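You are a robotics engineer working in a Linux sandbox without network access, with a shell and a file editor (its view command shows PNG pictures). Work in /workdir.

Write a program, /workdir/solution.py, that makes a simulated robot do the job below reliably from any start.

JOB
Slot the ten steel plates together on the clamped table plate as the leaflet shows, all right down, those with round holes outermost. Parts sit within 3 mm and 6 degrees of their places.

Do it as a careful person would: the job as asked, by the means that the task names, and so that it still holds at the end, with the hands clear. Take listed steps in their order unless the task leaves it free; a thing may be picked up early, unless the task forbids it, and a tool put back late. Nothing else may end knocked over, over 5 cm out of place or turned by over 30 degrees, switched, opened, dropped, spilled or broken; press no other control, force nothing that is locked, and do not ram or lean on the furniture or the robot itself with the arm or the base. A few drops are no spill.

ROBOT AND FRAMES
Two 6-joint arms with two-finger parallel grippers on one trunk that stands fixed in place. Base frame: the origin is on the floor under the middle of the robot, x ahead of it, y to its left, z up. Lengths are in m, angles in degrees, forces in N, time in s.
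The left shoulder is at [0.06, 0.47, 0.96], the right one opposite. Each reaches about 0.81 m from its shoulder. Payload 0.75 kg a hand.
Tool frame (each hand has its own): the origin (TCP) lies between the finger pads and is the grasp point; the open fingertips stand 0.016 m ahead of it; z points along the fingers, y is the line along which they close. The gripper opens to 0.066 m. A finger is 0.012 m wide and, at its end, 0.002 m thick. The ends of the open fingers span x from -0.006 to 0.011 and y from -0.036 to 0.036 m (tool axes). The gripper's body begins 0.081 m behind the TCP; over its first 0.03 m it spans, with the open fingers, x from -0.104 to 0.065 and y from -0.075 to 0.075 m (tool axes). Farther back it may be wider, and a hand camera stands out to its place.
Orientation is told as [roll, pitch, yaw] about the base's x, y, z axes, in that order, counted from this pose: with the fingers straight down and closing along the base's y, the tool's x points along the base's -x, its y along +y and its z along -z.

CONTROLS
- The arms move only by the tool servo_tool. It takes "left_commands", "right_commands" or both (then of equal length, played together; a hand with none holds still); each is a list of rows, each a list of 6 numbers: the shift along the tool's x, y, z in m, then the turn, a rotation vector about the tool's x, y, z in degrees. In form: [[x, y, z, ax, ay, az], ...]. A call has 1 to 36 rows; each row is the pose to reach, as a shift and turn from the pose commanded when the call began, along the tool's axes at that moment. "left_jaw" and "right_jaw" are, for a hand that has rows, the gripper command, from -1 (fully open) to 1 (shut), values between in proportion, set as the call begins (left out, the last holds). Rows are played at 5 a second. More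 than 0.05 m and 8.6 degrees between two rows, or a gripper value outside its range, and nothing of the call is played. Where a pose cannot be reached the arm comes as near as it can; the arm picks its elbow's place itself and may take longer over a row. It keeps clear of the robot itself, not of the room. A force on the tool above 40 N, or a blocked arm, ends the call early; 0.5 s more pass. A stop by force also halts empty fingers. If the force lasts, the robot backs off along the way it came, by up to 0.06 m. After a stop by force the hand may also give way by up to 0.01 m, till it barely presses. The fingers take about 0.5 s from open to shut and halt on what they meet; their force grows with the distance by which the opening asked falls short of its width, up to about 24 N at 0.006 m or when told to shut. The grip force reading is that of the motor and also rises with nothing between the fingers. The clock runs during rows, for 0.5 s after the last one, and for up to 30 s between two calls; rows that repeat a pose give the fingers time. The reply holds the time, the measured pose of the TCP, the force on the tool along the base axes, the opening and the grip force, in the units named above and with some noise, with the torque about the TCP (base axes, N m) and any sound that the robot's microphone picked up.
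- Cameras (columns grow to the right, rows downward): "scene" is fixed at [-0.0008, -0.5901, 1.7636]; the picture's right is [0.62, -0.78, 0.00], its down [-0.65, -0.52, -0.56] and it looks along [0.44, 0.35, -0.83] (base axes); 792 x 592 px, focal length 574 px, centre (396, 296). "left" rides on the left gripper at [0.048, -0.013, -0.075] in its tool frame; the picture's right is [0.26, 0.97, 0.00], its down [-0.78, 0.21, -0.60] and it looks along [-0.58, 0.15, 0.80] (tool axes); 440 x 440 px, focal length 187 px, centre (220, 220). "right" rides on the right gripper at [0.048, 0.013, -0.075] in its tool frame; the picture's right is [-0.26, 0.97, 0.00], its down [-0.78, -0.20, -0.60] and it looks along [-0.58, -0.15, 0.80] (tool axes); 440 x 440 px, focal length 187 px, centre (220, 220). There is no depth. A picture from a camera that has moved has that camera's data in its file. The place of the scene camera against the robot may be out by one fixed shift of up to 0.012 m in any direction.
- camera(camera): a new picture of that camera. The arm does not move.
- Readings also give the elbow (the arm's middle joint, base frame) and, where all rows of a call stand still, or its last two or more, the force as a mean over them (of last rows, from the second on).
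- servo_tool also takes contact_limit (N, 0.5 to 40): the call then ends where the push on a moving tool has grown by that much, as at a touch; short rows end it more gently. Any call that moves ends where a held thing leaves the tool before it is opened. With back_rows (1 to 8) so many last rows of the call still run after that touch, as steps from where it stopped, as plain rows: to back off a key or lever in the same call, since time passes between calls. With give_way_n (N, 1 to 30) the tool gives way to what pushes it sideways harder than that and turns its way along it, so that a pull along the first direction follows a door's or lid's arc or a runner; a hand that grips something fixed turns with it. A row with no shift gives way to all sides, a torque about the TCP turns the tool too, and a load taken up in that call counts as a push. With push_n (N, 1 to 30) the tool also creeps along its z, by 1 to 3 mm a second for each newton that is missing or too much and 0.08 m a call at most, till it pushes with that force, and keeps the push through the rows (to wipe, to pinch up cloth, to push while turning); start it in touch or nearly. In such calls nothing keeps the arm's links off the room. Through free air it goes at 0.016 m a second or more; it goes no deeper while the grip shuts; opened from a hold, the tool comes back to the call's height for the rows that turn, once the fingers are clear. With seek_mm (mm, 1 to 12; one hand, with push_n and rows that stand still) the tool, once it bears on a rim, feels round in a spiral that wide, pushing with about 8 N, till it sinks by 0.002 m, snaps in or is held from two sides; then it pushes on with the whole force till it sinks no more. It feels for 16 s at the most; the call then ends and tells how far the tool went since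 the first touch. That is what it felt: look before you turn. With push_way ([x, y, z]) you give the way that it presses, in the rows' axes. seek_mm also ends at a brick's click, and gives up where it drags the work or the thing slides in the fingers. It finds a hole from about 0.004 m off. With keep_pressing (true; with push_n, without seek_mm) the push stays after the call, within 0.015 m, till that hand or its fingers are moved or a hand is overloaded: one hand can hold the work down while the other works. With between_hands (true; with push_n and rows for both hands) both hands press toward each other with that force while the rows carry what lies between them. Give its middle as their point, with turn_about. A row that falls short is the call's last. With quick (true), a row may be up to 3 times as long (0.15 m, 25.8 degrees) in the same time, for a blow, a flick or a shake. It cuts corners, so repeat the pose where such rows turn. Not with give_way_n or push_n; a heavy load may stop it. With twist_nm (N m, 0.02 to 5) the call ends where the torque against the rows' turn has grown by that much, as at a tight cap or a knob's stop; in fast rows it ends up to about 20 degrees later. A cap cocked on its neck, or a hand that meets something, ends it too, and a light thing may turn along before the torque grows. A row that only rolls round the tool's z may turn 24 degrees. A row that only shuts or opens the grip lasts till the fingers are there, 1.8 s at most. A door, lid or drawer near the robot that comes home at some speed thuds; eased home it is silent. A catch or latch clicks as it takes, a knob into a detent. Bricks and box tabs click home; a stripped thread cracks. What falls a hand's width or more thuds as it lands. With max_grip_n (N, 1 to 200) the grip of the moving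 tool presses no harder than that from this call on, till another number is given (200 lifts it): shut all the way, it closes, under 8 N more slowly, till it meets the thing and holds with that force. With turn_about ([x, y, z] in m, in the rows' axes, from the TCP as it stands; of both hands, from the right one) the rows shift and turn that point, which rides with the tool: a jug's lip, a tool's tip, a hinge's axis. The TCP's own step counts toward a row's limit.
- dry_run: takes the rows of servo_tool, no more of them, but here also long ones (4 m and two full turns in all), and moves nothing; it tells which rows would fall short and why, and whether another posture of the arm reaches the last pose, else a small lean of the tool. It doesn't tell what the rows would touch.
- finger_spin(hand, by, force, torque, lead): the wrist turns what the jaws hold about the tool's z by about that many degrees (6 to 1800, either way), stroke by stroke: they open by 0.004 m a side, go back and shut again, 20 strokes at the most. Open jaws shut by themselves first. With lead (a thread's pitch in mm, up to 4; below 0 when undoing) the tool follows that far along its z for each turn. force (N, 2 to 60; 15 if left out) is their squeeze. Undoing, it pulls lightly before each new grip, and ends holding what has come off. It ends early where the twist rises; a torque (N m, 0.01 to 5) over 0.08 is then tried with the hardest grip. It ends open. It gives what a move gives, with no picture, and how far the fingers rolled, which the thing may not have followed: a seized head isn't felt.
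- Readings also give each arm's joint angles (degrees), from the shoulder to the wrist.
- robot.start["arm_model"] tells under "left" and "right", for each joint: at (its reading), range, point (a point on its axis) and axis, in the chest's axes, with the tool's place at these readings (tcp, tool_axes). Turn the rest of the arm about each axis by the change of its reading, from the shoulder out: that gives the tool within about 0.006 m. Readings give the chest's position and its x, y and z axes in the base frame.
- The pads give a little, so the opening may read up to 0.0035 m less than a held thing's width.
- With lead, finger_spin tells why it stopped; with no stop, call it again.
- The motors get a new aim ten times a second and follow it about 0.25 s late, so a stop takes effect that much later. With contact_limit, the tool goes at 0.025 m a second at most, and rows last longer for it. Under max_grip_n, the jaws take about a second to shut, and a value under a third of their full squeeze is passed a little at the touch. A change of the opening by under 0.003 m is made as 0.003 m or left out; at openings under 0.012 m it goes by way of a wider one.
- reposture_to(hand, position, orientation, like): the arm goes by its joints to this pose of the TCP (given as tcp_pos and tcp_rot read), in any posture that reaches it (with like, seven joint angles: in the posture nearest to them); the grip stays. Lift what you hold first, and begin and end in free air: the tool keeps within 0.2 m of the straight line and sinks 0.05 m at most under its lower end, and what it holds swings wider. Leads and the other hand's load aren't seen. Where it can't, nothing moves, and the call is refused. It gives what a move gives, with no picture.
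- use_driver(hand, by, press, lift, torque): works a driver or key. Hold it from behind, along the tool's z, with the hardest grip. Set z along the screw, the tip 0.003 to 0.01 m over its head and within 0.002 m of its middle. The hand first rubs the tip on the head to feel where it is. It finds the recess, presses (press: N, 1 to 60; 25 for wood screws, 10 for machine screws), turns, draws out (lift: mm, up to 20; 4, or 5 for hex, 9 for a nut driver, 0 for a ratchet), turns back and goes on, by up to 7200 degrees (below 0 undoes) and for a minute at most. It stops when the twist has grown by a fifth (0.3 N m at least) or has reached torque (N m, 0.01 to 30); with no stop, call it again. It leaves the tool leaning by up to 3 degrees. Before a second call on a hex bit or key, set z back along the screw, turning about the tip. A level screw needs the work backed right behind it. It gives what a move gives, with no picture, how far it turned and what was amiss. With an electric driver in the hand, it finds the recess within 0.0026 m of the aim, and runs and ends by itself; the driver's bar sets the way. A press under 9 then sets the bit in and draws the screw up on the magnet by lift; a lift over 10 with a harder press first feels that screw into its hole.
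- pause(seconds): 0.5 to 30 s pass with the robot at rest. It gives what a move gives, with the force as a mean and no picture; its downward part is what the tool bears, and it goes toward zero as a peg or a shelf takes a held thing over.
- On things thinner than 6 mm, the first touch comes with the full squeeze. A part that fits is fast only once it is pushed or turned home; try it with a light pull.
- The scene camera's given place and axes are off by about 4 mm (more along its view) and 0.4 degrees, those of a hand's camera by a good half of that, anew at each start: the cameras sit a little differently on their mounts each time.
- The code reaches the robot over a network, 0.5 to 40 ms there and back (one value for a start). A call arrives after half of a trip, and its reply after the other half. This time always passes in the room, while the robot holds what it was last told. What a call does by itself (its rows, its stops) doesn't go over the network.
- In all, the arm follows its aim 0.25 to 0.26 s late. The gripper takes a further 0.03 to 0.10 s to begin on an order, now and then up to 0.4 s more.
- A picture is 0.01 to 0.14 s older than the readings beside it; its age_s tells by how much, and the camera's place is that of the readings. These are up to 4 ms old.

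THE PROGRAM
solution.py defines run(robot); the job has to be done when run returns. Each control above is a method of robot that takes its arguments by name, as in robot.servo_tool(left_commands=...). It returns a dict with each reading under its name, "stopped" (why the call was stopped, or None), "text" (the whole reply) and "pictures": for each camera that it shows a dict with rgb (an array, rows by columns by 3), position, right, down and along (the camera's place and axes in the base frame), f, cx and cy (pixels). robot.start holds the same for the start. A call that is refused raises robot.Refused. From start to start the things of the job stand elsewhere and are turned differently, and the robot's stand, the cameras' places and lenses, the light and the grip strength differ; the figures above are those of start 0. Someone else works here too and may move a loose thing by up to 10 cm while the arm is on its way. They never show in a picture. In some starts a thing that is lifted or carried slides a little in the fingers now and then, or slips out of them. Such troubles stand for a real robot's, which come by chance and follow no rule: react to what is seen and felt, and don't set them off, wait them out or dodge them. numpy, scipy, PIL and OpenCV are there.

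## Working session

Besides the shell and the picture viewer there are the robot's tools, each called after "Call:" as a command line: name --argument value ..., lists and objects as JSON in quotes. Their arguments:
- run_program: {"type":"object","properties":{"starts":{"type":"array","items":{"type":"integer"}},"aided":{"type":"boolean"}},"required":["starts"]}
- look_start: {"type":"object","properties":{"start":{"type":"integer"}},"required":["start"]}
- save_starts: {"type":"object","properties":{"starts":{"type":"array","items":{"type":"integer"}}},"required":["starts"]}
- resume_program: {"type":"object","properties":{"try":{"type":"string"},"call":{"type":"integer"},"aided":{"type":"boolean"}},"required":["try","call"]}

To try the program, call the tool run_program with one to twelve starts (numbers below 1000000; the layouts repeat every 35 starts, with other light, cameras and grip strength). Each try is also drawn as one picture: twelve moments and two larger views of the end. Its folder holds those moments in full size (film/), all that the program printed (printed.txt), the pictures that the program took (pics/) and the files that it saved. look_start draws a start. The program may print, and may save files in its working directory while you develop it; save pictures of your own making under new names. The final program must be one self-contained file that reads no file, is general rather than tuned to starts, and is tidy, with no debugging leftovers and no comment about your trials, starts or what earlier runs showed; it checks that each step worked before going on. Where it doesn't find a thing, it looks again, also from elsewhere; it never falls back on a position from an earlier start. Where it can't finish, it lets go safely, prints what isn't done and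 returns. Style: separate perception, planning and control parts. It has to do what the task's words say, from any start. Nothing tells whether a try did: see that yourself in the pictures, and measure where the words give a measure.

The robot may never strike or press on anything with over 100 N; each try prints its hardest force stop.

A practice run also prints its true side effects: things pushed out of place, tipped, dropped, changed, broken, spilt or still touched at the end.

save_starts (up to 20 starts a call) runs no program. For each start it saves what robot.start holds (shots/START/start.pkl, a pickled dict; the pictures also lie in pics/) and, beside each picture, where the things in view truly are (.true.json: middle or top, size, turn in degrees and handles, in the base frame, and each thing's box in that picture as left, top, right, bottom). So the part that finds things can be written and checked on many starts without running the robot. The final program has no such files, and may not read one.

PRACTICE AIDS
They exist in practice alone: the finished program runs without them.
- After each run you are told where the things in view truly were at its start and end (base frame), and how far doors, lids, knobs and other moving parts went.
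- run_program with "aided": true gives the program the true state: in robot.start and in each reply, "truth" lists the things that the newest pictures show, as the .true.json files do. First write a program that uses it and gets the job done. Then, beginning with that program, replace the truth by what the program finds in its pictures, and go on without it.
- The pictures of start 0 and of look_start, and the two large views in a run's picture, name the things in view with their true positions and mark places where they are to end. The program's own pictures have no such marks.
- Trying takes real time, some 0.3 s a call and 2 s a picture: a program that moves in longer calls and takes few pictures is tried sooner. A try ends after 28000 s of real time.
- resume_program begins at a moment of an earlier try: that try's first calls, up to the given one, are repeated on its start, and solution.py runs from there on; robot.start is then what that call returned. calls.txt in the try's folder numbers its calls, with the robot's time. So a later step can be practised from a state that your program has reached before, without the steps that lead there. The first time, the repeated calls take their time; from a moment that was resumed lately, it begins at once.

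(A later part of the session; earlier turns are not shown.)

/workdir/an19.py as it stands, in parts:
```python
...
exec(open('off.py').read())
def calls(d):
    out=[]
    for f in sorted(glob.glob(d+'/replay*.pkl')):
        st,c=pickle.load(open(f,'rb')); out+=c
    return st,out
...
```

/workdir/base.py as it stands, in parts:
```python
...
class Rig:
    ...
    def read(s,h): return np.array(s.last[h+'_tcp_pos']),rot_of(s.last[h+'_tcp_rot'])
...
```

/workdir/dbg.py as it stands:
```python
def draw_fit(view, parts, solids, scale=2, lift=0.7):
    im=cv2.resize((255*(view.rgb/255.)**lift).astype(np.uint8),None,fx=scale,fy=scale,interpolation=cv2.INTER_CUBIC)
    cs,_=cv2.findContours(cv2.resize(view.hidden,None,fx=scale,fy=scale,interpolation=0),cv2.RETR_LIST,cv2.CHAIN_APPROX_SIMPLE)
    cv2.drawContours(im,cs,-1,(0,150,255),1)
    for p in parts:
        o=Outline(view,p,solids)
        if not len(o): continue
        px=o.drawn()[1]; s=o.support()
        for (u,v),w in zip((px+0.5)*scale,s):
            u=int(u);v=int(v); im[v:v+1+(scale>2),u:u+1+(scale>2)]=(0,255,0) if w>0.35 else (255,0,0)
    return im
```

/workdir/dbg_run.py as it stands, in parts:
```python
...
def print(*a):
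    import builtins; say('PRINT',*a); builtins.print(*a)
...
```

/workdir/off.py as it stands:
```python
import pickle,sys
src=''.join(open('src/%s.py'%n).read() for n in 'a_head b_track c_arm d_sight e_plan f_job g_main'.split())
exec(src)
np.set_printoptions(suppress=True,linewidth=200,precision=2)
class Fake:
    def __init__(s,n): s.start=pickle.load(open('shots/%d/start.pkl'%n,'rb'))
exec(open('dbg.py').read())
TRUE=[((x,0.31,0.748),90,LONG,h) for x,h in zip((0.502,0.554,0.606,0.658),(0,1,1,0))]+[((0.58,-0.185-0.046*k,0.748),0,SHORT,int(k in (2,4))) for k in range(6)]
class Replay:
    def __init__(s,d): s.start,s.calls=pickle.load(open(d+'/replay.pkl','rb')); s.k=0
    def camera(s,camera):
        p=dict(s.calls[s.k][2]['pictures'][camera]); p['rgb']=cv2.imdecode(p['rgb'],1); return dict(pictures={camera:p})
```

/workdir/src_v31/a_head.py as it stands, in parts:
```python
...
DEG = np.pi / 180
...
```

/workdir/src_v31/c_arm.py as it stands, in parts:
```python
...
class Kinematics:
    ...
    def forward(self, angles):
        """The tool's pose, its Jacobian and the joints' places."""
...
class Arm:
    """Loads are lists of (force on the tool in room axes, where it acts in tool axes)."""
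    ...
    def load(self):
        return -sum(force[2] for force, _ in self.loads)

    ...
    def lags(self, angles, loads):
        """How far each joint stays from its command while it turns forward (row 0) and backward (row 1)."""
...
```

```bash
cd /workdir && sed -i 's|^def calls(d):|def fmt(d): return np.round(d*np.r_[[1000]*3,[1/DEG]*3],1)\ndef wdiff(a,b): return np.r_[b[:3,3]-a[:3,3],Rotation.from_matrix(b[:3,:3]@a[:3,:3].T).as_rotvec()]\ndef calls(d):|' an19.py && OMP_NUM_THREADS=1 timeout 300 python3 an19.py runs/031_start33 29 30 32 34 72 73 75 76 77 78 79 80 81 82
```

```text
call 29 {} q0 [ 2.71 64.11 36.67 35.03 76.63 83.44] F0 [-13.6, 1.6, 2.9] [0.01, 0.19, -0.11]
   cmd0 [-0.18 -0.51 -0.76  0.27 -0.14 -0.25]
        [-0.18 -0.46 -0.07  0.31 -0.1  -0.15] [ 2.3  1.   5.8 -0.3 -0.7  0.2]
        [-0.18 -0.04  0.24  0.38 -0.39 -0.42] [ 1.1  1.  -0.1 -0.3 -0.3  0.1]
        [-0.18  0.41  0.49  0.44 -0.65 -0.68] [-0.1  1.  -6.1 -0.3 -0.   0.1]
        [-0.18  0.88  0.69  0.5  -0.89 -0.93] [ -1.3   1.  -12.1  -0.3   0.3   0. ]
        [-0.18  0.88  0.69  0.5  -0.89 -0.93] [ -1.3   1.  -12.1  -0.3   0.3   0. ]
        [-0.18  0.88  0.69  0.5  -0.89 -0.93] [ -1.3   1.  -12.1  -0.3   0.3   0. ]
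   end  [-0.1   1.44  0.69  0.23 -0.57 -0.91] [ -4.3   0.9 -18.5  -0.    1.2  -0.3] [-4.2, -1.2, 2.6] [0.05, 0.02, -0.03] None
call 30 {'left_jaw': 1.0} q0 [ 2.61 65.56 37.36 35.26 76.06 82.53] F0 [-4.2, -1.2, 2.6] [0.05, 0.02, -0.03]
   cmd0 [-0.08 -0.56 -0.    0.27 -0.32 -0.01]
        [-0.08 -0.56 -0.    0.27 -0.32 -0.01] [ 3.   0.1  6.4 -0.3 -0.8  0.3]
        [-0.08 -0.56 -0.    0.27 -0.32 -0.01] [ 3.   0.1  6.4 -0.3 -0.8  0.3]
        [-0.08 -0.56 -0.    0.27 -0.32 -0.01] [ 3.   0.1  6.4 -0.3 -0.8  0.3]
        [-0.08 -0.56 -0.    0.27 -0.32 -0.01] [ 3.   0.1  6.4 -0.3 -0.8  0.3]
        [-0.08 -0.56 -0.    0.27 -0.32 -0.01] [ 3.   0.1  6.4 -0.3 -0.8  0.3]
   end  [-0.11 -0.17  0.7   0.53 -0.67 -0.41] [ 0.4  0.  -1.  -0.4 -0.2  0.3] [-7.2, 1.5, 6.4] [0.18, -0.21, 0.07] None
call 32 {} q0 [ 2.5  65.39 38.06 35.79 75.39 82.12] F0 [-7.2, 1.5, 6.4] [0.18, -0.21, 0.07]
   cmd0 [ 0.03 -0.39 -0.7  -0.25  0.35  0.4 ]
        [ 0.03 -2.51 -0.67  0.06  0.12  0.15] [ 8.7 -0.9 30.3 -0.2 -3.   0. ]
        [ 0.03 -2.73 -2.32 -0.05  1.74  1.3 ] [ 9.6 -1.4 41.4 -0.4 -2.9  0. ]
        [ 0.03 -2.95 -3.97 -0.15  3.35  2.45] [10.2 -1.8 52.5 -0.5 -2.8  0. ]
        [ 0.03 -3.18 -5.61 -0.26  4.96  3.6 ] [10.5 -2.1 63.6 -0.6 -2.7  0. ]
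        [ 0.03 -3.4  -7.26 -0.37  6.58  4.76] [10.5 -2.3 74.6 -0.7 -2.6  0. ]
        [ 0.03 -3.4  -7.26 -0.37  6.58  4.76] [10.5 -2.3 74.6 -0.7 -2.6  0. ]
        [ 0.03 -3.4  -7.26 -0.37  6.58  4.76] [10.5 -2.3 74.6 -0.7 -2.6  0. ]
   end  [-0.02 -0.76 -5.81 -0.67  6.04  4.35] [ 2.8 -0.5 38.  -0.2  0.8  0. ] [2.5, 1.0, -0.6] [-0.02, 0.07, -0.03] stopped in row 7 (left hand): the held thing left the tool; the commanded pose is now the measured one
call 34 {} q0 [ 2.48 64.41 32.7  35.14 81.14 86.34] F0 [7.2, -0.1, 0.7] [-0.03, 0.22, -0.12]
   cmd0 [-0.    0.23 -0.45 -0.03  0.29  0.13]
        [-0.   -3.02 -0.45  0.06  0.11  0.15] [ 6.8 -0.5 34.7 -0.2 -3.3  0.1]
        [-0.   -3.79 -0.45 -0.01  0.55  0.5 ] [ 6.5 -0.4 42.7 -0.2 -3.5  0.1]
        [-0.   -4.51 -0.72 -0.08  1.03  0.89] [ 6.6 -0.3 51.6 -0.2 -3.9  0.1]
        [-0.   -5.18 -0.9  -0.15  1.56  1.3 ] [ 6.1 -0.3 59.4 -0.2 -4.1  0.2]
        [-0.   -5.79 -1.19 -0.23  2.13  1.75] [ 5.6 -0.2 67.2 -0.2 -4.2  0.2]
        [-0.   -6.33 -1.61 -0.3   2.75  2.23] [ 5.2 -0.1 75.  -0.2 -4.4  0.2]
        [-0.   -6.83 -2.13 -0.37  3.42  2.73] [ 4.7  0.  82.8 -0.2 -4.6  0.3]
        [-0.   -7.25 -2.78 -0.44  4.14  3.28] [ 4.2  0.1 90.6 -0.1 -4.8  0.3]
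        [-0.   -7.61 -3.58 -0.51  4.92  3.86] [ 3.7  0.2 98.4 -0.1 -5.   0.3]
        [-0.   -7.61 -3.58 -0.51  4.92  3.86] [ 3.7  0.2 98.4 -0.1 -5.   0.3]
        [-0.   -7.61 -3.58 -0.51  4.92  3.86] [ 3.7  0.2 98.4 -0.1 -5.   0.3]
   end  [-0.02 -6.42 -2.49 -0.39  4.19  3.7 ] [ 2.7  0.2 80.2 -0.2 -3.4  0.6] [8.3, -0.6, -3.6] [-0.09, -0.2, 0.09] None
call 72 {} q0 [ 2.74 63.72 36.8  34.64 75.97 83.08] F0 [-2.8, 0.9, 2.8] [0.05, -0.03, -0.01]
   cmd0 [-0.18 -0.64  0.28  0.43 -0.06 -0.35]
        [-0.18 -0.61  0.28  0.34  0.16 -0.35] [ 0.3  0.8  5.5 -0.3 -0.4 -0.1]
        [-0.18  0.08  0.28  0.41  0.29 -0.35] [-1.7  0.7 -1.5 -0.4  0.4 -0.2]
        [-0.18  0.79 -0.77  0.48  0.44 -0.35] [-0.   0.3 -3.3 -0.5  0.2 -0.3]
        [-0.18  1.55 -0.92  0.55  0.62  0.21] [ -2.    0.1 -10.4  -0.6   1.3   0.1]
        [-0.18  1.55 -0.92  0.55  0.62  0.21] [ -2.    0.1 -10.4  -0.6   1.3   0.1]
        [-0.18  1.55 -0.92  0.55  0.62  0.21] [ -2.    0.1 -10.4  -0.6   1.3   0.1]
   end  [-0.    2.11 -0.44  0.11  0.66  0.06] [ -6.1  -0.3 -19.8  -0.1   2.3  -0.3] [-20.6, 0.4, 2.4] [0.1, -0.15, 0.03] None
call 73 {'left_jaw': 1.0} q0 [ 2.74 65.84 36.36 34.75 76.62 83.14] F0 [-20.6, 0.4, 2.4] [0.1, -0.15, 0.03]
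   cmd0 [-0.17 -0.57 -0.48  0.44 -0.03  0.15]
        [-0.17 -0.57 -0.48  0.44 -0.03  0.15] [ 4.1  0.4  9.4 -0.5 -1.   0.4]
        [-0.17 -0.57 -0.48  0.44 -0.03  0.15] [ 4.1  0.4  9.4 -0.5 -1.   0.4]
        [-0.17 -0.57 -0.48  0.44 -0.03  0.15] [ 4.1  0.4  9.4 -0.5 -1.   0.4]
        [-0.17 -0.57 -0.48  0.44 -0.03  0.15] [ 4.1  0.4  9.4 -0.5 -1.   0.4]
        [-0.17 -0.57 -0.48  0.44 -0.03  0.15] [ 4.1  0.4  9.4 -0.5 -1.   0.4]
   end  [-0.02  0.27 -0.55  0.03  0.43  0.48] [ 0.  -0.1  0.2 -0.1  0.3  0.2] [-23.4, 1.3, 2.2] [0.15, -0.14, 0.05] None
call 75 {} q0 [ 2.73 66.1  35.81 34.77 77.05 83.62] F0 [-23.4, 1.3, 2.2] [0.15, -0.14, 0.05]
   cmd0 [-0.16 -0.83  0.07  0.42 -0.46 -0.32]
        [-0.16 -2.84 -0.03  0.02  0.15  0.15] [ 7.2  1.2 30.2 -0.2 -2.7  0.2]
        [-0.16 -4.    0.22  0.06  0.55  0.46] [ 7.4  0.9 41.2 -0.3 -3.1  0.2]
        [-0.16 -5.11  0.37  0.1   1.    0.8 ] [ 7.5  0.6 52.2 -0.4 -3.5  0.3]
        [-0.16 -6.18  0.43  0.13  1.48  1.17] [ 7.6  0.3 63.2 -0.5 -3.9  0.3]
        [-0.16 -7.2   0.38  0.16  2.    1.56] [ 7.6  0.1 74.3 -0.7 -4.3  0.3]
        [-0.16 -7.2   0.38  0.16  2.    1.56] [ 7.6  0.1 74.3 -0.7 -4.3  0.3]
        [-0.16 -7.2   0.38  0.16  2.    1.56] [ 7.6  0.1 74.3 -0.7 -4.3  0.3]
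   end  [-0.11 -0.45 -0.11 -0.63  0.8   0.59] [-1.   2.6  4.2  0.5  0.4  0. ] [2.1, 0.5, -1.6] [-0.02, 0.17, -0.14] stopped in row 6 (left hand): the force on the tool passed its limit at 40 N (the readings are from after the stop); the commanded pose is now the measured one
call 76 {} q0 [ 2.62 65.65 35.7  34.14 77.85 84.21] F0 [2.1, 0.5, -1.6] [-0.02, 0.17, -0.14]
   cmd0 [0. 0. 0. 0. 0. 0.]
        [ 0.   -3.81 -0.23  0.46  0.16  0.15] [ 9.3 -1.8 42.4 -0.7 -3.8  0.1]
        [ 0.   -4.7   0.03  0.39  0.59  0.47] [ 8.7 -1.7 50.3 -0.7 -3.9  0.1]
        [ 0.   -5.55  0.18  0.32  1.05  0.81] [ 8.1 -1.7 58.3 -0.6 -4.   0.1]
        [ 0.   -6.35  0.24  0.24  1.54  1.18] [ 7.4 -1.6 66.2 -0.6 -4.2  0.2]
        [-0.   -7.11  0.24  0.16  2.08  1.58] [ 6.7 -1.6 74.  -0.6 -4.2  0.2]
        [-0.   -7.11  0.24  0.16  2.08  1.58] [ 6.7 -1.6 74.  -0.6 -4.2  0.2]
        [-0.   -7.11  0.24  0.16  2.08  1.58] [ 6.7 -1.6 74.  -0.6 -4.2  0.2]
   end  [-0.16 -0.12 -0.37  0.12  0.71  0.12] [-0.3  1.1  3.5 -0.2  0.2 -0.1] [0.3, 0.4, -2.2] [-0.08, 0.11, -0.11] stopped in row 6 (left hand): the force on the tool passed its limit at 40 N (the readings are from after the stop); the commanded pose is now the measured one
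call 77 {} q0 [ 2.46 65.53 35.33 34.26 78.57 84.32] F0 [0.3, 0.4, -2.2] [-0.08, 0.11, -0.11]
   cmd0 [0. 0. 0. 0. 0. 0.]
        [ 0.   -3.8  -0.22  0.2   0.16  0.15] [ 9.1 -1.  41.8 -0.4 -3.8  0.1]
        [ 0.   -4.89  0.42  0.2   0.32  0.29] [ 8.3 -1.  49.8 -0.4 -4.   0.1]
        [ 0.   -5.93  0.95  0.39  0.51  0.46] [ 7.6 -1.6 58.1 -0.6 -4.3  0.1]
        [-0.   -6.91  1.38  0.34  0.75  0.66] [ 6.9 -1.5 66.  -0.6 -4.5  0.2]
        [-0.   -7.85  1.71  0.29  1.03  0.89] [ 6.2 -1.5 74.  -0.6 -4.8  0.2]
        [-0.   -7.85  1.71  0.29  1.03  0.89] [ 6.2 -1.5 74.  -0.6 -4.8  0.2]
        [-0.   -7.85  1.71  0.29  1.03  0.89] [ 6.2 -1.5 74.  -0.6 -4.8  0.2]
   end  [-0.02 -0.68  1.07 -0.12 -0.56 -0.46] [-0.4  0.8  1.2  0.2 -0.3 -0.1] [10.3, 0.0, -1.3] [-0.06, 0.15, -0.1] stopped in row 4 (left hand): the force on the tool passed its limit at 40 N (the readings are from after the stop); the commanded pose is now the measured one
call 78 {} q0 [ 2.44 64.85 36.4  34.14 78.   83.86] F0 [10.3, 0.0, -1.3] [-0.06, 0.15, -0.1]
   cmd0 [0. 0. 0. 0. 0. 0.]
        [ 0.   -3.8  -0.23  0.46  0.16  0.15] [ 9.  -1.8 42.2 -0.6 -3.8  0.1]
        [ 0.   -4.67 -0.03  0.39  0.61  0.48] [ 8.4 -1.7 50.2 -0.6 -3.9  0.1]
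        [ 0.   -5.49  0.07  0.31  1.09  0.85] [ 7.7 -1.6 58.1 -0.6 -4.   0.1]
        [-0.   -6.27  0.07  0.23  1.62  1.23] [ 7.1 -1.6 66.1 -0.6 -4.2  0.2]
        [-0.   -7.   -0.76  0.16  2.18  1.64] [ 8.9 -1.6 78.2 -0.7 -5.   0.2]
        [-0.   -7.   -0.76  0.16  2.18  1.64] [ 8.9 -1.6 78.2 -0.7 -5.   0.2]
        [-0.   -7.   -0.76  0.16  2.18  1.64] [ 8.9 -1.6 78.2 -0.7 -5.   0.2]
   end  [ 0.   -0.22 -0.21  0.04  1.15  1.32] [-2.6 -0.5  3.6 -0.2  1.3  0.5] [10.7, 0.5, 2.8] [0.1, 0.28, -0.13] stopped in row 5 (left hand): the force on the tool passed its limit at 40 N (the readings are from after the stop); the commanded pose is now the measured one
call 79 {'contact_limit': 8} q0 [ 2.44 64.63 36.19 34.18 79.15 85.18] F0 [10.7, 0.5, 2.8] [0.1, 0.28, -0.13]
   cmd0 [0. 0. 0. 0. 0. 0.]
        [ 0.    0.68  0.17  0.09 -0.7  -0.49] [-0.   0.  -7.9  0.   0.   0. ]
   end  [-0.03  0.12 -0.22  0.04 -0.37 -0.49] [ 1.9  0.3 -0.1 -0.  -0.7 -0.2] [1.2, 0.1, 3.6] [-0.01, 0.28, -0.12] None
call 80 {'left_jaw': 0.6060606060606061} q0 [ 2.4  64.75 35.98 34.23 78.78 84.69] F0 [1.2, 0.1, 3.6] [-0.01, 0.28, -0.12]
   cmd0 [ 0.03  0.56  0.39  0.05 -0.33 -0.  ]
        [ 0.03  0.56  0.39  0.05 -0.33 -0.  ] [-1.9 -0.3 -7.8  0.   0.7  0.2]
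        [ 0.03  0.56  0.39  0.05 -0.33 -0.  ] [-1.9 -0.3 -7.8  0.   0.7  0.2]
        [ 0.03  0.56  0.39  0.05 -0.33 -0.  ] [-1.9 -0.3 -7.8  0.   0.7  0.2]
        [ 0.03  0.56  0.39  0.05 -0.33 -0.  ] [-1.9 -0.3 -7.8  0.   0.7  0.2]
        [ 0.03  0.56  0.39  0.05 -0.33 -0.  ] [-1.9 -0.3 -7.8  0.   0.7  0.2]
   end  [-0.    0.1  -0.21 -0.01  0.1  -0.11] [ 0.2  0.   0.  -0.  -0.1 -0.1] [-5.4, 0.4, 2.2] [0.03, 0.13, -0.08] None
call 81 {'left_jaw': 0.48484848484848486} q0 [ 2.4  64.86 35.77 34.22 78.88 84.58] F0 [-5.4, 0.4, 2.2] [0.03, 0.13, -0.08]
   cmd0 [ 0.04  0.45  0.59  0.06 -0.43  0.11]
        [ 0.04 -2.83 -0.65  0.02  0.15  0.15] [ 8.3 -0.9 33.4 -0.2 -3.3  0. ]
        [ 0.04 -3.47 -0.92 -0.08  0.9   0.69] [ 7.8 -0.8 41.3 -0.2 -3.3  0. ]
        [ 0.04 -4.05 -1.29 -0.17  1.69  1.25] [ 7.4 -0.8 49.3 -0.2 -3.2  0. ]
        [ 0.04 -4.58 -1.76 -0.27  2.52  1.83] [ 7.  -0.8 57.2 -0.2 -3.2  0.1]
        [ 0.04 -5.06 -2.34 -0.36  3.4   2.45] [ 6.5 -0.7 65.1 -0.2 -3.2  0.1]
        [ 0.04 -5.48 -3.04 -0.44  4.33  3.09] [ 6.1 -0.7 73.1 -0.2 -3.2  0.1]
        [ 0.04 -5.48 -3.04 -0.44  4.33  3.09] [ 6.1 -0.7 73.1 -0.2 -3.2  0.1]
        [ 0.04 -5.48 -3.04 -0.44  4.33  3.09] [ 6.1 -0.7 73.1 -0.2 -3.2  0.1]
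   end  [-0.04 -3.53 -3.13 -0.36  4.36  2.79] [ 3.5  0.  53.1 -0.2 -1.5 -0.1] [-4.5, 0.4, -5.0] [-0.01, -0.19, 0.11] None
call 82 {} q0 [ 2.36 61.33 32.64 33.86 83.24 87.37] F0 [-4.5, 0.4, -5.0] [-0.01, -0.19, 0.11]
   cmd0 [ 0.08 -1.95  0.08 -0.09 -0.03  0.31]
        [ 0.08 -2.66 -0.61  0.    0.12  0.18] [ 5.  -1.1 31.4 -0.1 -3.1  0. ]
        [ 0.08 -3.04 -1.1  -0.06  0.75  0.64] [ 4.6 -1.  37.9 -0.1 -3.2  0. ]
        [ 0.08 -3.38 -1.67 -0.13  1.41  1.12] [ 4.2 -0.9 44.4 -0.1 -3.2  0.1]
        [ 0.08 -3.67 -2.33 -0.19  2.11  1.63] [ 3.9 -0.9 50.8 -0.1 -3.3  0.1]
        [ 0.08 -3.91 -3.1  -0.25  2.86  2.16] [ 3.5 -0.8 57.3 -0.1 -3.4  0.1]
        [ 0.08 -4.09 -3.98 -0.3   3.65  2.72] [ 3.1 -0.7 63.8 -0.1 -3.5  0.2]
        [ 0.08 -4.09 -3.98 -0.3   3.65  2.72] [ 3.1 -0.7 63.8 -0.1 -3.5  0.2]
        [ 0.08 -4.09 -3.98 -0.3   3.65  2.72] [ 3.1 -0.7 63.8 -0.1 -3.5  0.2]
   end  [ 0.   -2.87 -3.3  -0.37  3.26  2.34] [ 2.1  0.4 47.1  0.1 -2.2  0.1] [23.7, -0.8, 0.8] [0.07, 0.17, -0.17] None
```

```bash
cd /workdir && cat > an20.py <<'EOF'
import sys,glob
exec(open('off.py').read())
rows=[]
for d in sorted(glob.glob('runs/02[4-9]_*')+glob.glob('runs/03*')):
    try: D=pickle.load(open(d+'/data.pkl','rb'))
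    except Exception: continue
    n=int(d.split('start')[1])
    try: arm=Arm(Fake(n if n<37 else n%35),'left')
    except Exception as e: print(d,e); continue
    prev=None
    for r in D:
        if r['hand']!='left': continue
        W=-sum(f[2] for f,_ in r['loads'])
        if W>3 and prev is not None and not prev['loads']:
            T=arm.kinematics.forward(r['q0'])[0]
            if T[1,3]>0.2:
                nominal=arm.lags(r['q0'],r['loads'])[1,1]/DEG
                rows.append((nominal,d[5:],T[0,3],W,r['bias'][1,1]/DEG,r['braced'],(r['q']-r['cmd'])[1]/DEG,(r['q']-r['q0'])[1]/DEG,(r['goal']-r['q0'])[1]/DEG))
        prev=r
for r in sorted(rows,key=lambda r:r[0]):
    if r[0]>3.3: print('%.2f %-13s x %.3f W %.2f bias %5.2f %-4s lag %.2f moved %5.2f of %5.2f'%r)
EOF
OMP_NUM_THREADS=1 timeout 500 python3 an20.py
```

```text
3.30 024_start13   x 0.558 W 3.71 bias -0.13 False lag 3.32 moved -3.35 of -3.49
3.30 028_start25   x 0.563 W 3.71 bias  0.15 ()   lag 3.51 moved -3.40 of -3.46
3.31 029_start25   x 0.564 W 3.71 bias  0.05 ()   lag 3.57 moved -3.28 of -3.48
3.31 031_start34   x 0.558 W 3.71 bias -0.28 ()   lag 3.29 moved -3.14 of -3.40
3.32 031_start30   x 0.555 W 3.71 bias -0.32 ()   lag 3.34 moved -3.05 of -3.39
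3.32 031_start29   x 0.554 W 3.71 bias -0.09 ()   lag 3.42 moved -3.20 of -3.39
3.57 025_start18   x 0.603 W 3.71 bias  0.11 False lag 3.60 moved -3.20 of -3.11
3.57 030_start11   x 0.607 W 3.71 bias -0.04 ()   lag 2.27 moved -4.40 of -3.14
3.58 024_start9    x 0.603 W 3.71 bias  0.01 False lag 3.75 moved -2.93 of -3.10
3.58 030_start9    x 0.604 W 3.71 bias -0.03 ()   lag 3.31 moved -3.30 of -3.06
3.58 024_start11   x 0.607 W 3.71 bias -0.14 False lag 3.83 moved -2.74 of -3.14
3.58 030_start10   x 0.602 W 3.71 bias -0.04 ()   lag 3.45 moved -3.21 of -3.13
3.58 028_start23   x 0.607 W 3.71 bias  0.16 ()   lag 3.51 moved -3.39 of -3.16
3.58 031_start40   x 0.603 W 3.71 bias  0.04 ()   lag 3.88 moved -2.81 of -3.06
3.59 030_start10   x 0.602 W 3.71 bias  0.05 ()   lag 3.79 moved -2.95 of -3.11
3.59 031_start27   x 0.602 W 3.71 bias -0.09 ()   lag 3.44 moved -3.14 of -3.08
3.59 024_start10   x 0.603 W 3.71 bias  0.04 False lag 3.88 moved -2.87 of -3.12
3.59 024_start19   x 0.605 W 3.71 bias -0.09 False lag 3.62 moved -3.00 of -3.12
3.59 025_start23   x 0.607 W 3.71 bias -0.08 False lag 3.88 moved -2.77 of -3.14
3.59 031_start32   x 0.605 W 3.71 bias  0.20 ()   lag 4.08 moved -2.82 of -3.11
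3.59 030_start9    x 0.603 W 3.71 bias  0.16 ()   lag 3.42 moved -3.24 of -2.91
3.59 025_start4    x 0.598 W 3.71 bias  0.06 False lag 3.67 moved -3.08 of -3.10
3.59 024_start4    x 0.598 W 3.71 bias  0.17 False lag 3.82 moved -3.00 of -3.05
3.59 028_start20   x 0.611 W 3.71 bias  0.11 ()   lag 4.03 moved -2.83 of -3.16
3.60 028_start19   x 0.606 W 3.71 bias  0.05 ()   lag 3.87 moved -2.87 of -3.09
3.60 025_start20   x 0.611 W 3.71 bias  0.08 False lag 3.98 moved -2.87 of -3.17
3.60 025_start17   x 0.613 W 3.71 bias  0.08 False lag 3.91 moved -2.90 of -3.13
3.60 024_start4    x 0.599 W 3.71 bias -0.09 False lag 3.81 moved -2.73 of -3.02
3.60 028_start15   x 0.605 W 3.71 bias  0.05 ()   lag 3.66 moved -3.17 of -3.18
3.60 028_start17   x 0.614 W 3.71 bias -0.15 ()   lag 3.72 moved -2.80 of -3.07
3.60 025_start15   x 0.605 W 3.71 bias  0.01 False lag 3.57 moved -3.17 of -3.13
3.60 025_start21   x 0.602 W 3.71 bias  0.05 False lag 3.98 moved -2.72 of -3.04
3.60 025_start22   x 0.602 W 3.71 bias  0.17 False lag 3.85 moved -2.97 of -3.05
3.61 031_start24   x 0.607 W 3.71 bias -0.15 ()   lag 3.40 moved -3.09 of -3.05
3.61 031_start24   x 0.606 W 3.71 bias -0.15 ()   lag 3.38 moved -3.16 of -3.09
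3.61 031_start30   x 0.604 W 3.71 bias  0.06 ()   lag 3.37 moved -3.37 of -3.06
3.61 031_start42   x 0.604 W 3.71 bias  0.07 ()   lag 3.75 moved -2.92 of -2.98
3.61 028_start25   x 0.613 W 3.71 bias  0.13 ()   lag 3.70 moved -3.14 of -3.10
3.61 029_start25   x 0.613 W 3.71 bias  0.14 ()   lag 3.99 moved -2.94 of -3.18
3.61 024_start13   x 0.607 W 3.71 bias  0.13 False lag 3.80 moved -3.06 of -3.12
3.62 031_start41   x 0.607 W 3.71 bias  0.01 ()   lag 3.46 moved -3.12 of -2.95
3.63 031_start34   x 0.610 W 3.71 bias -0.11 ()   lag 3.51 moved -3.01 of -2.99
3.64 031_start29   x 0.606 W 3.71 bias -0.12 ()   lag 3.67 moved -2.86 of -3.02
3.66 030_start11   x 0.612 W 3.71 bias -0.57 ()   lag 3.72 moved -2.37 of -3.00
3.91 030_start9    x 0.643 W 4.04 bias  0.15 [1]  lag 2.97 moved -0.50 of  0.00
3.93 030_start9    x 0.647 W 4.04 bias -0.07 [1]  lag 2.87 moved -0.39 of  0.00
3.95 030_start11   x 0.653 W 4.04 bias  0.13 [1]  lag 2.63 moved -0.84 of  0.00
3.97 025_start21   x 0.651 W 4.04 bias  0.00 True lag 3.70 moved  0.35 of  0.00
3.97 031_start30   x 0.654 W 4.04 bias  0.00 [1]  lag 3.12 moved -0.25 of  0.00
3.98 025_start4    x 0.650 W 4.04 bias  0.00 True lag 3.63 moved  0.29 of  0.00
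3.98 024_start4    x 0.650 W 4.04 bias  0.00 True lag 3.71 moved  0.30 of  0.00
3.98 030_start10   x 0.653 W 4.04 bias  0.16 [1]  lag 3.27 moved -0.28 of  0.00
3.98 030_start10   x 0.653 W 4.04 bias  0.00 [1]  lag 2.99 moved -0.44 of  0.00
3.98 031_start29   x 0.653 W 4.04 bias  0.00 [1]  lag 3.39 moved -0.01 of  0.00
3.98 028_start15   x 0.655 W 4.04 bias  0.00 [1]  lag 3.68 moved  0.32 of  0.00
3.98 024_start19   x 0.656 W 4.04 bias  0.00 True lag 3.19 moved -0.25 of  0.00
3.98 031_start41   x 0.656 W 4.04 bias  0.00 [1]  lag 3.81 moved  0.40 of  0.00
3.98 024_start13   x 0.657 W 4.04 bias  0.00 True lag 4.43 moved  1.05 of  0.00
3.98 025_start23   x 0.658 W 4.04 bias  0.00 True lag 3.18 moved -0.24 of  0.00
3.99 024_start10   x 0.654 W 4.04 bias  0.00 True lag 2.82 moved -0.60 of  0.00
3.99 029_start13   x 0.657 W 4.04 bias  0.00 [1]  lag 4.19 moved  0.80 of  0.00
3.99 031_start24   x 0.656 W 4.04 bias  0.00 [1]  lag 3.58 moved  0.20 of  0.00
3.99 025_start15   x 0.655 W 4.04 bias  0.00 True lag 3.29 moved -0.07 of  0.00
3.99 025_start22   x 0.655 W 4.04 bias  0.00 True lag 4.11 moved  0.69 of  0.00
3.99 028_start19   x 0.656 W 4.04 bias  0.00 [1]  lag 3.18 moved -0.24 of  0.00
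3.99 024_start9    x 0.657 W 4.04 bias  0.00 True lag 2.81 moved -0.60 of  0.00
3.99 031_start34   x 0.659 W 4.04 bias  0.00 [1]  lag 4.19 moved  0.81 of  0.00
3.99 031_start32   x 0.656 W 4.04 bias  0.00 [1]  lag 2.91 moved -0.50 of  0.00
3.99 031_start42   x 0.656 W 4.04 bias  0.00 [1]  lag 3.89 moved  0.48 of  0.00
3.99 030_start11   x 0.657 W 4.04 bias -0.04 [1]  lag 2.47 moved -0.88 of  0.00
3.99 024_start11   x 0.660 W 4.04 bias  0.00 True lag 2.42 moved -0.97 of  0.00
3.99 028_start25   x 0.662 W 4.04 bias  0.00 [1]  lag 3.61 moved  0.21 of  0.00
3.99 031_start27   x 0.656 W 4.04 bias  0.00 [1]  lag 2.77 moved -0.63 of  0.00
4.00 030_start9    x 0.659 W 4.04 bias -0.18 ()   lag 6.11 moved -0.89 of -3.19
4.00 030_start11   x 0.660 W 4.04 bias  0.00 [1]  lag 2.52 moved -0.83 of  0.00
4.00 029_start23   x 0.660 W 4.04 bias  0.00 [1]  lag 3.06 moved -0.37 of  0.00
4.00 025_start18   x 0.657 W 4.04 bias  0.00 True lag 2.12 moved -1.25 of  0.00
4.00 029_start25   x 0.663 W 4.04 bias  0.00 [1]  lag 3.42 moved  0.02 of  0.00
4.00 031_start40   x 0.657 W 4.04 bias  0.00 [1]  lag 2.63 moved -0.79 of  0.00
4.00 028_start23   x 0.660 W 4.04 bias  0.00 [1]  lag 3.12 moved -0.28 of  0.00
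4.00 030_start9    x 0.658 W 4.04 bias  0.00 [1]  lag 2.61 moved -0.82 of  0.00
4.00 025_start20   x 0.663 W 4.04 bias  0.00 True lag 3.30 moved -0.09 of  0.00
4.00 028_start20   x 0.663 W 4.04 bias  0.00 [1]  lag 3.25 moved -0.16 of  0.00
4.00 025_start17   x 0.663 W 4.04 bias  0.00 True lag 3.19 moved -0.22 of  0.00
4.01 028_start17   x 0.664 W 4.04 bias  0.00 [1]  lag 3.09 moved -0.32 of  0.00
```

```bash
cd /workdir && cat t20.py; cat t15.py; grep -n "=== plate\|PRINT" runs/031_start29/log.txt | cut -c1-200; sed -n 1,10p runs/031_start29/log.txt
```

```text
exec(open('off.py').read())
a=Arm(Fake(29),'right'); print(np.degrees(a.kinematics.limits).round(0).tolist(),a.kinematics.shoulder)
for y in(-0.415,-0.369,-0.323):
  for off in (-0.046,0.046):
    print(y,off,' '.join('%d:%s'%(lean,np.degrees(a.kinematics.posture(pose((0.58,y,0.748))@grip_pose(off,-lean)))[3:].round(0)) for lean in (42,32,22,12)))
# replay a recorded run through the current program, for as long as the kinds of call agree (smoke test)
import sys,pickle,cv2,os,runpy,glob,numpy as np
d=os.path.abspath(sys.argv[1]); limit=int(sys.argv[2])
def kind(n,kw):
    rows=kw.get('left_commands',kw.get('right_commands',[])); jaw=kw.get('left_jaw',kw.get('right_jaw'))
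    return n,kw.get('camera'),kw.get('hand'),len(rows)==2,jaw and round(jaw,2),'left_commands' in kw
class R:
    class Refused(Exception): pass
    def __init__(s):
        s.calls=[]; s.k=0; s.pics={}
        for f in sorted(glob.glob(d+'/replay*.pkl')): s.start,c=pickle.load(open(f,'rb')); s.calls+=c
    def __getattr__(s,name):
        def f(**kw):
            if s.k>=min(limit,len(s.calls)): raise SystemExit('limit')
            K=kind(name,kw); j=s.k
            while kind(*s.calls[j][:2])!=K and (kind(*s.calls[j][:2])[3] or K[4]==1): j+=1
            if kind(*s.calls[j][:2])!=K: return s.pics[kw['camera']] if name=='camera' else s.last
            s.k=j+1; r=dict(s.calls[j][2])
            if name=='camera': r['pictures']={k:dict(p,rgb=cv2.imdecode(p['rgb'],1)) for k,p in r['pictures'].items()}; s.pics[kw['camera']]=r
            else: s.last=r
            return r
        return f
os.makedirs('/tmp/sm',exist_ok=True); os.chdir('/tmp/sm'); runpy.run_path('/workdir/solution.py')['run'](R())
21:=== plate [0.65 0.31 0.76] to [0.6  0.01 0.76] call 23
84:=== plate [0.5  0.31 0.76] to [0.55 0.01 0.76] call 77
139:=== plate [0.6  0.31 0.76] to [0.65 0.01 0.76] call 123
227:=== plate [0.55 0.31 0.76] to [0.5  0.01 0.76] call 198
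280:=== plate [ 0.58 -0.41  0.76] to [ 0.58 -0.07  0.76] call 242
281:PRINT Looking again, since the right hand has no good grip on a plate
307:=== plate [ 0.58 -0.41  0.76] to [ 0.58 -0.07  0.76] call 274
308:PRINT Looking again, since the right hand has no good grip on a plate
334:=== plate [ 0.58 -0.41  0.76] to [ 0.58 -0.07  0.76] call 304
335:PRINT Looking again, since the right hand has no good grip on a plate
361:=== plate [ 0.58 -0.41  0.76] to [ 0.58 -0.07  0.76] call 334
362:PRINT Giving up, since the right hand has no good grip on a plate
365:PRINT Not done: 6 plates are not slotted in, and 0 are not right down.
> find_plates c5
#0 c7  l surprise [-11.5  -2.6  11.   -2.2  -1.9  -2.7] sup 0.67
#1 c9  l surprise [ 0.6 -2.8  0.4  0.3  1.5 -0.4] sup 0.47
#2 c11  l surprise [ 5.4 15.8 -0.4  3.1 -3.3  2.9] sup 0.59
#3 c13  l surprise [-0.8 -2.4 -4.1 -0.4  0.4 -0.7] sup 0.56
#4 c16  r surprise [-6.8  9.6 16.  -7.4 -5.4  0.7] sup 0.73
#5 c18  r surprise [ 0.3  9.3 -1.9 -0.9  1.4  5.2] sup 0.55
#6 c20  r surprise [-10.2  -4.1 -15.3  -1.5   5.7   2.4] sup 0.48
#7 c22  r surprise [ 7.3 -0.   9.1 -1.2 -1.4 -0.4] sup 0.66
SURVEY True table [-3.9  1.9  8.4  0.   0.  -0.2]
```

```bash
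cd /workdir && cat src/d_sight.py
```

```text
# ======================================================================================
# Perception: finding the parts, and keeping track of them and of the hands
# ======================================================================================
SEEN, CLEARLY_SEEN = 0.36, 0.48


class Plate(Frame):
    def __init__(self, local, length):
        super().__init__(local, shape=PLATE_SHAPES[length, False])
        self.length, self.holed = length, False
        self.seat, self.parked, self.likely = None, False, True

    def set_holed(self, holed):
        self.holed, self.shape = holed, PLATE_SHAPES[self.length, holed]

    def attach(self, parent):
        world = self.world
        self.parent, self.local = parent, inverse(parent.world) @ world if parent else world

    def face(self, place):
        """Of the plate's two like frames, take the one that is turned least from this place."""
        if self.world[:3, 0] @ place[:3, 0] < 0:
            self.local = self.local @ turn('z', 180)

    @property
    def corners(self):
        return [(x, 0, 0) for x in (-self.length / 2, self.length / 2)]

    @property
    def down(self):
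        """Whether both ends of the plate are right down in its seat."""
        offsets = apply(inverse(self.seat) @ self.world, self.corners) - self.corners
        return np.abs(offsets[:, :2]).max() < 0.0035 and offsets[:, 2].max() < 0.0025

    def overlaps(self, other):
        along, across, _ = np.abs(apply(inverse(other.world) @ self.world, [(0, 0, HEIGHT)])[0])
        return across < 0.015 and along < (self.length + other.length) / 2 - 0.01

    def abreast(self, other):
        """Whether two plates stand side by side, as in one rack."""
        along, _, up = np.abs(apply(inverse(other.world) @ self.world, self.corners)).T
        return np.abs(along - other.length / 2).max() < 0.012 and up.max() < 0.005

    def matches(self, other):
        return self.length == other.length and np.linalg.norm(self.world[:2, 3] - other.world[:2, 3]) < 0.008


def support(views, parts, solids):
    """How well the views show the parts' edges, from 0 to 1."""
    values = np.concatenate([[]] + [Outline(view, part, solids).support() for view in views for part in parts])
    return values.sum() / (len(values) + 5)


def evidence(views, plate, solids):
    """How much speaks for a plate's being in its place, less what speaks against it."""
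    return sum((Outline(view, plate, solids).support() - 0.25).sum() for view in views)


def sweep(view, image, centre, span, cell, step, response):
    """Draw an image onto a level plane, turned step by step, and list the peaks of a response: (value, pose)."""
    camera, size = view.frame.world, int(span / cell)
    lens = np.array([[view.focal, 0, view.centre[0]], [0, view.focal, view.centre[1]], [0, 0, 1]])
    pixels = np.dstack([*np.meshgrid(*map(np.arange, view.size)), np.ones_like(image)])
    rays = pixels @ (camera[:3, :3] @ np.linalg.inv(lens)).T
    usable = (view.hidden == 0) & (rays[..., 2] < -0.35 * np.linalg.norm(rays, axis=2))
    layers, peaks = np.dstack([image, usable]).astype(np.float32), []
    for yaw in np.arange(0, 180, step):
        plane = pose(centre) @ turn('z', yaw) @ shift(-span / 2, -span / 2)
        warp = lens @ (inverse(camera) @ plane)[:3, [0, 1, 3]] * (cell, cell, 1)
        level = cv2.warpPerspective(layers, warp, (size, size), flags=cv2.WARP_INVERSE_MAP | cv2.INTER_LINEAR)
        values = response(level[..., 0], level[..., 1] > 0.99)
        tops = np.argwhere((values == cv2.dilate(values, np.ones((9, 31)))) & (values > 0.1))
        tops = tops[np.argsort(-values[tuple(tops.T)])[:20]]
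        peaks += [(values[row, column], plane @ shift(column * cell, row * cell)) for row, column in tops]
    return peaks


def best_distinct(peaks, alike, count):
    distinct = []
    for _, thing in sorted(peaks, key=lambda peak: -peak[0]):
        if len(distinct) < count and not any(alike(thing, other) for other in distinct):
            distinct.append(thing)
    return distinct


def box_mean(image, cell, width, height):
    return cv2.blur(image.astype(np.float32), (int(width / cell) | 1, int(height / cell) | 1))


def table_candidates(view):
    """Places at which yellow spots lie like the table plate's clamps."""
    cell = 0.004

    def response(yellow, usable):
        spots = np.maximum(box_mean(yellow, cell, 0.02, 0.02) - box_mean(yellow, cell, 0.05, 0.05), 0)
        spots = cv2.dilate(view.saturate(spots / 3) * (box_mean(usable, cell, 0.05, 0.05) > 0.99), np.ones((3, 3)))
        clamps = np.sort([np.roll(spots, (-round(y / cell), -round(x / cell)), (0, 1)) for x, y in CLAMPS], axis=0)
        return clamps[:3].mean(0) - 2 * np.maximum(box_mean(yellow, cell, 0.14, 0.14), 0)

    yellow = view.image[..., :2].mean(2) - view.image[..., 2]
    peaks = [peak for level in np.arange(0.6, 0.95, 0.04)
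             for peak in sweep(view, yellow, (0.55, 0, level), 1.1, cell, 3, response)]
    return best_distinct(peaks, lambda a, b: np.linalg.norm(difference(a, b) * (1, 1, 1, 0, 0, 0.1)) < 0.06, 6)


def plate_candidates(view, level):
    """Plates whose top edges would be the thin warm or bright lines in a view."""
    cell, found = 0.002, []
    ahead = view.frame.world[:3, 3] + 0.15 * view.frame.world[:3, 2]
    image = 2 * view.image[..., 0] - view.image[..., 2]
    for length in (LONG, SHORT):
        def response(warmth, usable):
            ridge = np.maximum(warmth - np.maximum(np.roll(warmth, 3, 0), np.roll(warmth, -3, 0)), 0)
            inner = cv2.erode(usable.astype(np.uint8), np.ones((7, 1)))
            ridge = cv2.dilate(view.saturate(ridge / 4) * inner, np.ones((2, 1)))
            end, reach = box_mean(ridge, cell, 0.024, cell), int((length / 2 + 0.018) / cell)
            return box_mean(ridge, cell, length, cell) - 0.4 * (np.roll(end, reach, 1) + np.roll(end, -reach, 1))

        peaks = sweep(view, image, (*ahead[:2], level + HEIGHT), 0.8, cell, 1.5, response)
        plates = [(value, Plate(place @ shift(z=-HEIGHT), length)) for value, place in peaks if value > 0.3]
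        found += best_distinct(plates, Plate.overlaps, 9)
    return found


class Sight:
    """What is known of the table plate, the plates and the hands, kept up to date from pictures."""

    def __init__(self, robot, arms):
        self.robot = robot
        self.hands = {arm: Frame(arm.reading) for arm in arms}
        self.cameras = {arm: Frame(inverse(arm.reading) @ camera_pose(robot.start['pictures'][arm.hand]), hand)
                        for arm, hand in self.hands.items()}
        self.table, self.plates, self.slotted, self.views = None, [], [], []

    @property
    def parts(self):
        return [self.table] + self.plates

    @property
    def loose(self):
        return [plate for plate in self.plates if plate not in self.slotted]

    @property
    def unbraced(self):
        """The long plates that can lean in their slots, since no short one holds them yet."""
        return self.slotted if all(plate.length == LONG for plate in self.slotted) else []

    def over_table(self, place):
        return (np.abs(difference(self.table.world, place)[:2]) < np.array(TABLE_SIZE[:2]) / 2).all()

    def update_hands(self):
        for arm, hand in self.hands.items():
            tool, covariance = arm.believed()
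            hand.expect(tool, covariance + spread(1.5, 0.6))

    def hand_view(self, arm):
        view = View(self.robot.camera(camera=arm.hand)['pictures'][arm.hand], self.cameras[arm])
        for other, hand in self.hands.items():
            for piece in fingers(other.width) + ([] if other is arm else GRIPPER_BODY):
                view.hide(apply(hand.world, piece), 6 if other is arm else 4)
        return view

    def scene_view(self):
        picture = self.robot.camera(camera='scene')['pictures']['scene']
        return View(picture, Frame(camera_pose(picture)))

    def find_table(self, view, tilt=0.3):
        """Look for the table plate in a view whose camera may be tilted by so many degrees."""
        found = [(0, None)]
        for place in table_candidates(view):
            table = Frame(place, shape=TABLE_SHAPE)
            table.expect(place, spread((15, 15, 25), (tilt, tilt, 2.5)))
            Fit([view], [table], [table], [table]).search()
            found.append((support([view], [table], [table]), table))
        seen, table = max(found, key=lambda entry: entry[0])
        if seen > 0.45:
            yaw = (np.arctan2(table.local[1, 0], table.local[0, 0]) / DEG + 90) % 180 - 90
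            self.table = Frame(pose(table.local[:3, 3]) @ turn('z', yaw), shape=TABLE_SHAPE)
        return self.table

    def register(self, view, hand, parts):
        """Find a hand's true pose from the parts at rest in its picture. A pose far off needs better evidence."""
        expected, covariance = hand.expected, hand.covariance
        Fit([view], parts, [hand], self.parts).search()
        near, seen = hand.local, support([view], parts, self.parts)
        if seen < CLEARLY_SEEN:
            hand.expect(expected, covariance * 6)
            Fit([view], parts, [hand], self.parts).search()
            if support([view], parts, self.parts) > max(seen + 0.06, CLEARLY_SEEN - 0.04):
                return True
            hand.expect(expected, covariance)
        hand.local = near if seen > 0.3 else expected
        return seen > 0.3

    def locate(self, plate, covariance, guesses=None):
        """Fit a plate to the last pictures, starting from each guess. A later guess has to do clearly better."""
        found = []
        for guess in guesses or [plate.local]:
            plate.expect(guess, covariance)
            Fit(self.views, [plate], [plate], self.parts).search()
            found.append((evidence(self.views, plate, self.parts) - 2 * bool(found), guess, plate.local))
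        _, plate.expected, plate.local = max(found, key=lambda entry: entry[0])

    def glance(self, arm, plate, covariance, guesses=None):
        """Find a held plate from its own hand's camera alone."""
        self.update_hands()
        self.views = [self.hand_view(arm)]
        self.locate(plate, covariance, guesses)

    def look(self, arms, plate=None, covariance=None, guesses=None, steady=False):
        """Place these hands' cameras against the parts at rest, and find one plate. Returns how well it shows."""
        self.update_hands()
        resting = [part for part in self.parts if steady or part is not plate]
        views = {arm: self.hand_view(arm) for arm in arms}
        arms = [arm for arm in arms if self.register(views[arm], self.hands[arm], resting)]
        self.views, free = [views[arm] for arm in arms], [self.hands[arm] for arm in arms]
        if not arms:
            return 0
        for other in self.unbraced:
            if other is not plate and support(self.views, [other], self.parts) < SEEN:
                self.examine(other)
        if plate:
            self.locate(plate, covariance, guesses)
        fit = Fit(self.views, self.parts, free + [plate] * bool(plate), self.parts)
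        fit.refine((2, 1.5, 1.5))
        for k, arm in enumerate(arms):
            doubt = max(CLEARLY_SEEN - support([self.views[k]], self.parts, self.parts), 0) * 10
            own = fit.covariance[6 * k:6 * k + 6, 6 * k:6 * k + 6]
            arm.error.add(arm.reading, arm.load, free[k].local, own + spread(2 * doubt, 0.7 * doubt))
        return min(support([view], [plate] if plate else resting, self.parts) for view in self.views)

    def examine(self, plate):
        """Find in the last pictures whether a slotted plate sits well, leans (long) or stands proud (short)."""
        def score(state):
            plate.local = plate.seat @ state
            return evidence(self.views, plate, self.parts)

        if plate.length == LONG:
            faults = [turn('x', way * lean) for way in (-1, 1) for lean in np.arange(6.5, 13, 1.5)]
        else:
            faults = [shift(z=height) @ turn('y', slant) for height in np.arange(0.002, 0.0201, 0.002)
                      for slant in np.array([-1, -0.5, 0, 0.5, 1]) * height / 0.075 / DEG]
            faults = [fault for fault in faults if apply(fault, [(-0.085, 0, 0), (0.085, 0, 0)])[:, 2].max() > 0.003]
        states, top = [np.eye(4)] + faults, (0, 0, HEIGHT)
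        so_far = min(states, key=lambda state: np.linalg.norm(apply(plate.seat @ state, top) - apply(plate.world, top)))
        best = max(states, key=score)
        score(best if score(best) > score(so_far) + 3 else so_far)

    def finds_in(self, plate, seat):
        """Whether the last pictures show a plate in this seat."""
        plate.local = plate.seat = seat
        self.examine(plate)
        usual = support(self.views, [self.table] + self.slotted, self.parts)
        return support(self.views, [plate], self.parts) > max(0.8 * usual, SEEN)


class Survey:
    """Finds the plates that stand loose anew, from several pictures of the hands' cameras.

    The places where plates were last seen are tried as well, and so are those where an upset one may stand or lean.
    """
    COUNTS = {LONG: len(LONG_SEATS), SHORT: len(SHORT_SEATS)}

    def __init__(self, sight, upset):
        self.sight, self.upset, self.hints = sight, upset, sight.loose + list(upset)
        self.views, self.guesses = [], []
        sight.plates = list(sight.slotted)

    def add_view(self, arm):
        sight = self.sight
        if not sight.look([arm]):
            return
        view, hand = sight.views[0], Frame(sight.hands[arm].local)
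        hand.expected, hand.covariance = sight.hands[arm].expected, sight.hands[arm].covariance
        view.frame = Frame(sight.cameras[arm].local, hand)
        self.views.append(view)
        levels = [plate.world[2, 3] for plate in sight.loose if plate.likely and not sight.over_table(plate.world)]
        candidates = plate_candidates(view, np.median(levels or sight.table.world[2, 3] - TAB_DEPTH))
        for plate in candidates + [Plate(hint.world, hint.length) for hint in self.hints]:
            if not any(map(plate.overlaps, sight.slotted)) and not any(map(plate.matches, sight.loose)):
                plate.expect(plate.local, spread((7, 3, 3), (0.7, 0.3, 1.0)))
                Fit([view], [plate], [plate], self.solids(plate)).search()
                self.guesses.append(plate)
        view.maps.clear()
        for _ in range(2):
            self.choose()
            Fit(self.views, sight.parts, [view.frame.parent for view in self.views] + sight.loose, sight.parts).refine()

    def solids(self, plate):
        return [plate] + [other for other in self.sight.plates if not plate.overlaps(other)]

    def refit(self, plate):
        """Fit a guess to all pictures; it may be off by a slot, or lean. Returns its evidence and support."""
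        def score(place):
            plate.local = place
            return evidence(self.views, plate, self.solids(plate))

        def seen(place):
            plate.local = place
            return support(self.views, [plate], self.solids(plate))

        def fitted(place, degrees):
            plate.expect(place, about((0, 0, HEIGHT), spread(5, degrees)))
            Fit(self.views, [plate], [plate], self.solids(plate)).refine((3, 2, 1.5))
            return plate.local

        yaw = np.arctan2(plate.local[1, 0], plate.local[0, 0]) / DEG
        upright = pose(apply(plate.local, (0, 0, HEIGHT))) @ turn('z', yaw) @ shift(z=-HEIGHT)
        best = fitted(max((upright @ shift(count * PITCH) for count in (0, -1, 1)), key=score), (0.7, 0.2, 1))
        if any(map(plate.overlaps, self.upset)) and 0.25 < seen(best) < 0.55:
            leans = [best @ shift(z=HEIGHT) @ turn('x', lean) @ shift(z=-HEIGHT) for lean in (-9, -5, 5, 9)]
            leaning = fitted(max(leans, key=score), (3, 2, 2))
            if seen(leaning) > seen(best) + 0.08:
                best = leaning
        return score(best), seen(best)

    def choose(self):
        """Keep as many guesses as there are plates: those that all pictures bear out best, stray ones last."""
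        fits = [(plate, *self.refit(plate)) for plate in self.guesses]
        self.guesses = [plate for plate, value, _ in fits if value > 0]
        by_chance = np.clip(0.35 - 0.005 * len(self.views), 0.28, 0.33)
        ranked = [(value, plate) for plate, value, seen in fits if value > 10 and seen > by_chance]
        found = best_distinct(ranked, Plate.overlaps, len(ranked))
        for plate in found:
            plate.likely = sum(map(plate.abreast, found)) > 1 or any(map(plate.overlaps, self.hints))
        chosen = self.sight.slotted + sorted(found, key=lambda plate: not plate.likely)
        self.sight.plates = [plate for length, count in self.COUNTS.items()
                             for plate in [plate for plate in chosen if plate.length == length][:count]]

    def holes(self, plate):
        """How well the pictures show round holes in a plate."""
        plate.set_holed(True)
        seen = []
        for view in self.views:
            eye = apply(inverse(plate.world), view.frame.world[:3, 3])
            if abs(eye[1]) > 0.3 * np.linalg.norm(eye):
                outline = Outline(view, plate, self.sight.parts, 1.5)
                seen += list(outline.support()[plate.shape.loop[outline.index] > 0])
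        return sum(seen) / (len(seen) + 10)

    def complete(self):
        """Whether all plates are found in two pictures each, and the holed ones clearly told from the rest."""
        sight, clear = self.sight, True
        for length, count in self.COUNTS.items():
            plates = [plate for plate in sight.plates if plate.length == length]
            holes = [self.holes(plate) if plate in sight.loose else float(plate.holed) for plate in plates]
            plain, holed = sorted([0] * 3 + holes)[-3:-1]
            for plate, seen in zip(plates, holes):
                plate.set_holed(seen >= max(holed, 0.22))
            clear &= len(plates) == count and holed > max(1.4 * plain, 0.22)
        sightings = [sum(support([view], [plate], sight.parts) > SEEN for view in self.views) for plate in sight.loose]
        return clear and min(sightings, default=2) >= 2 and all(plate.likely for plate in sight.loose)
```

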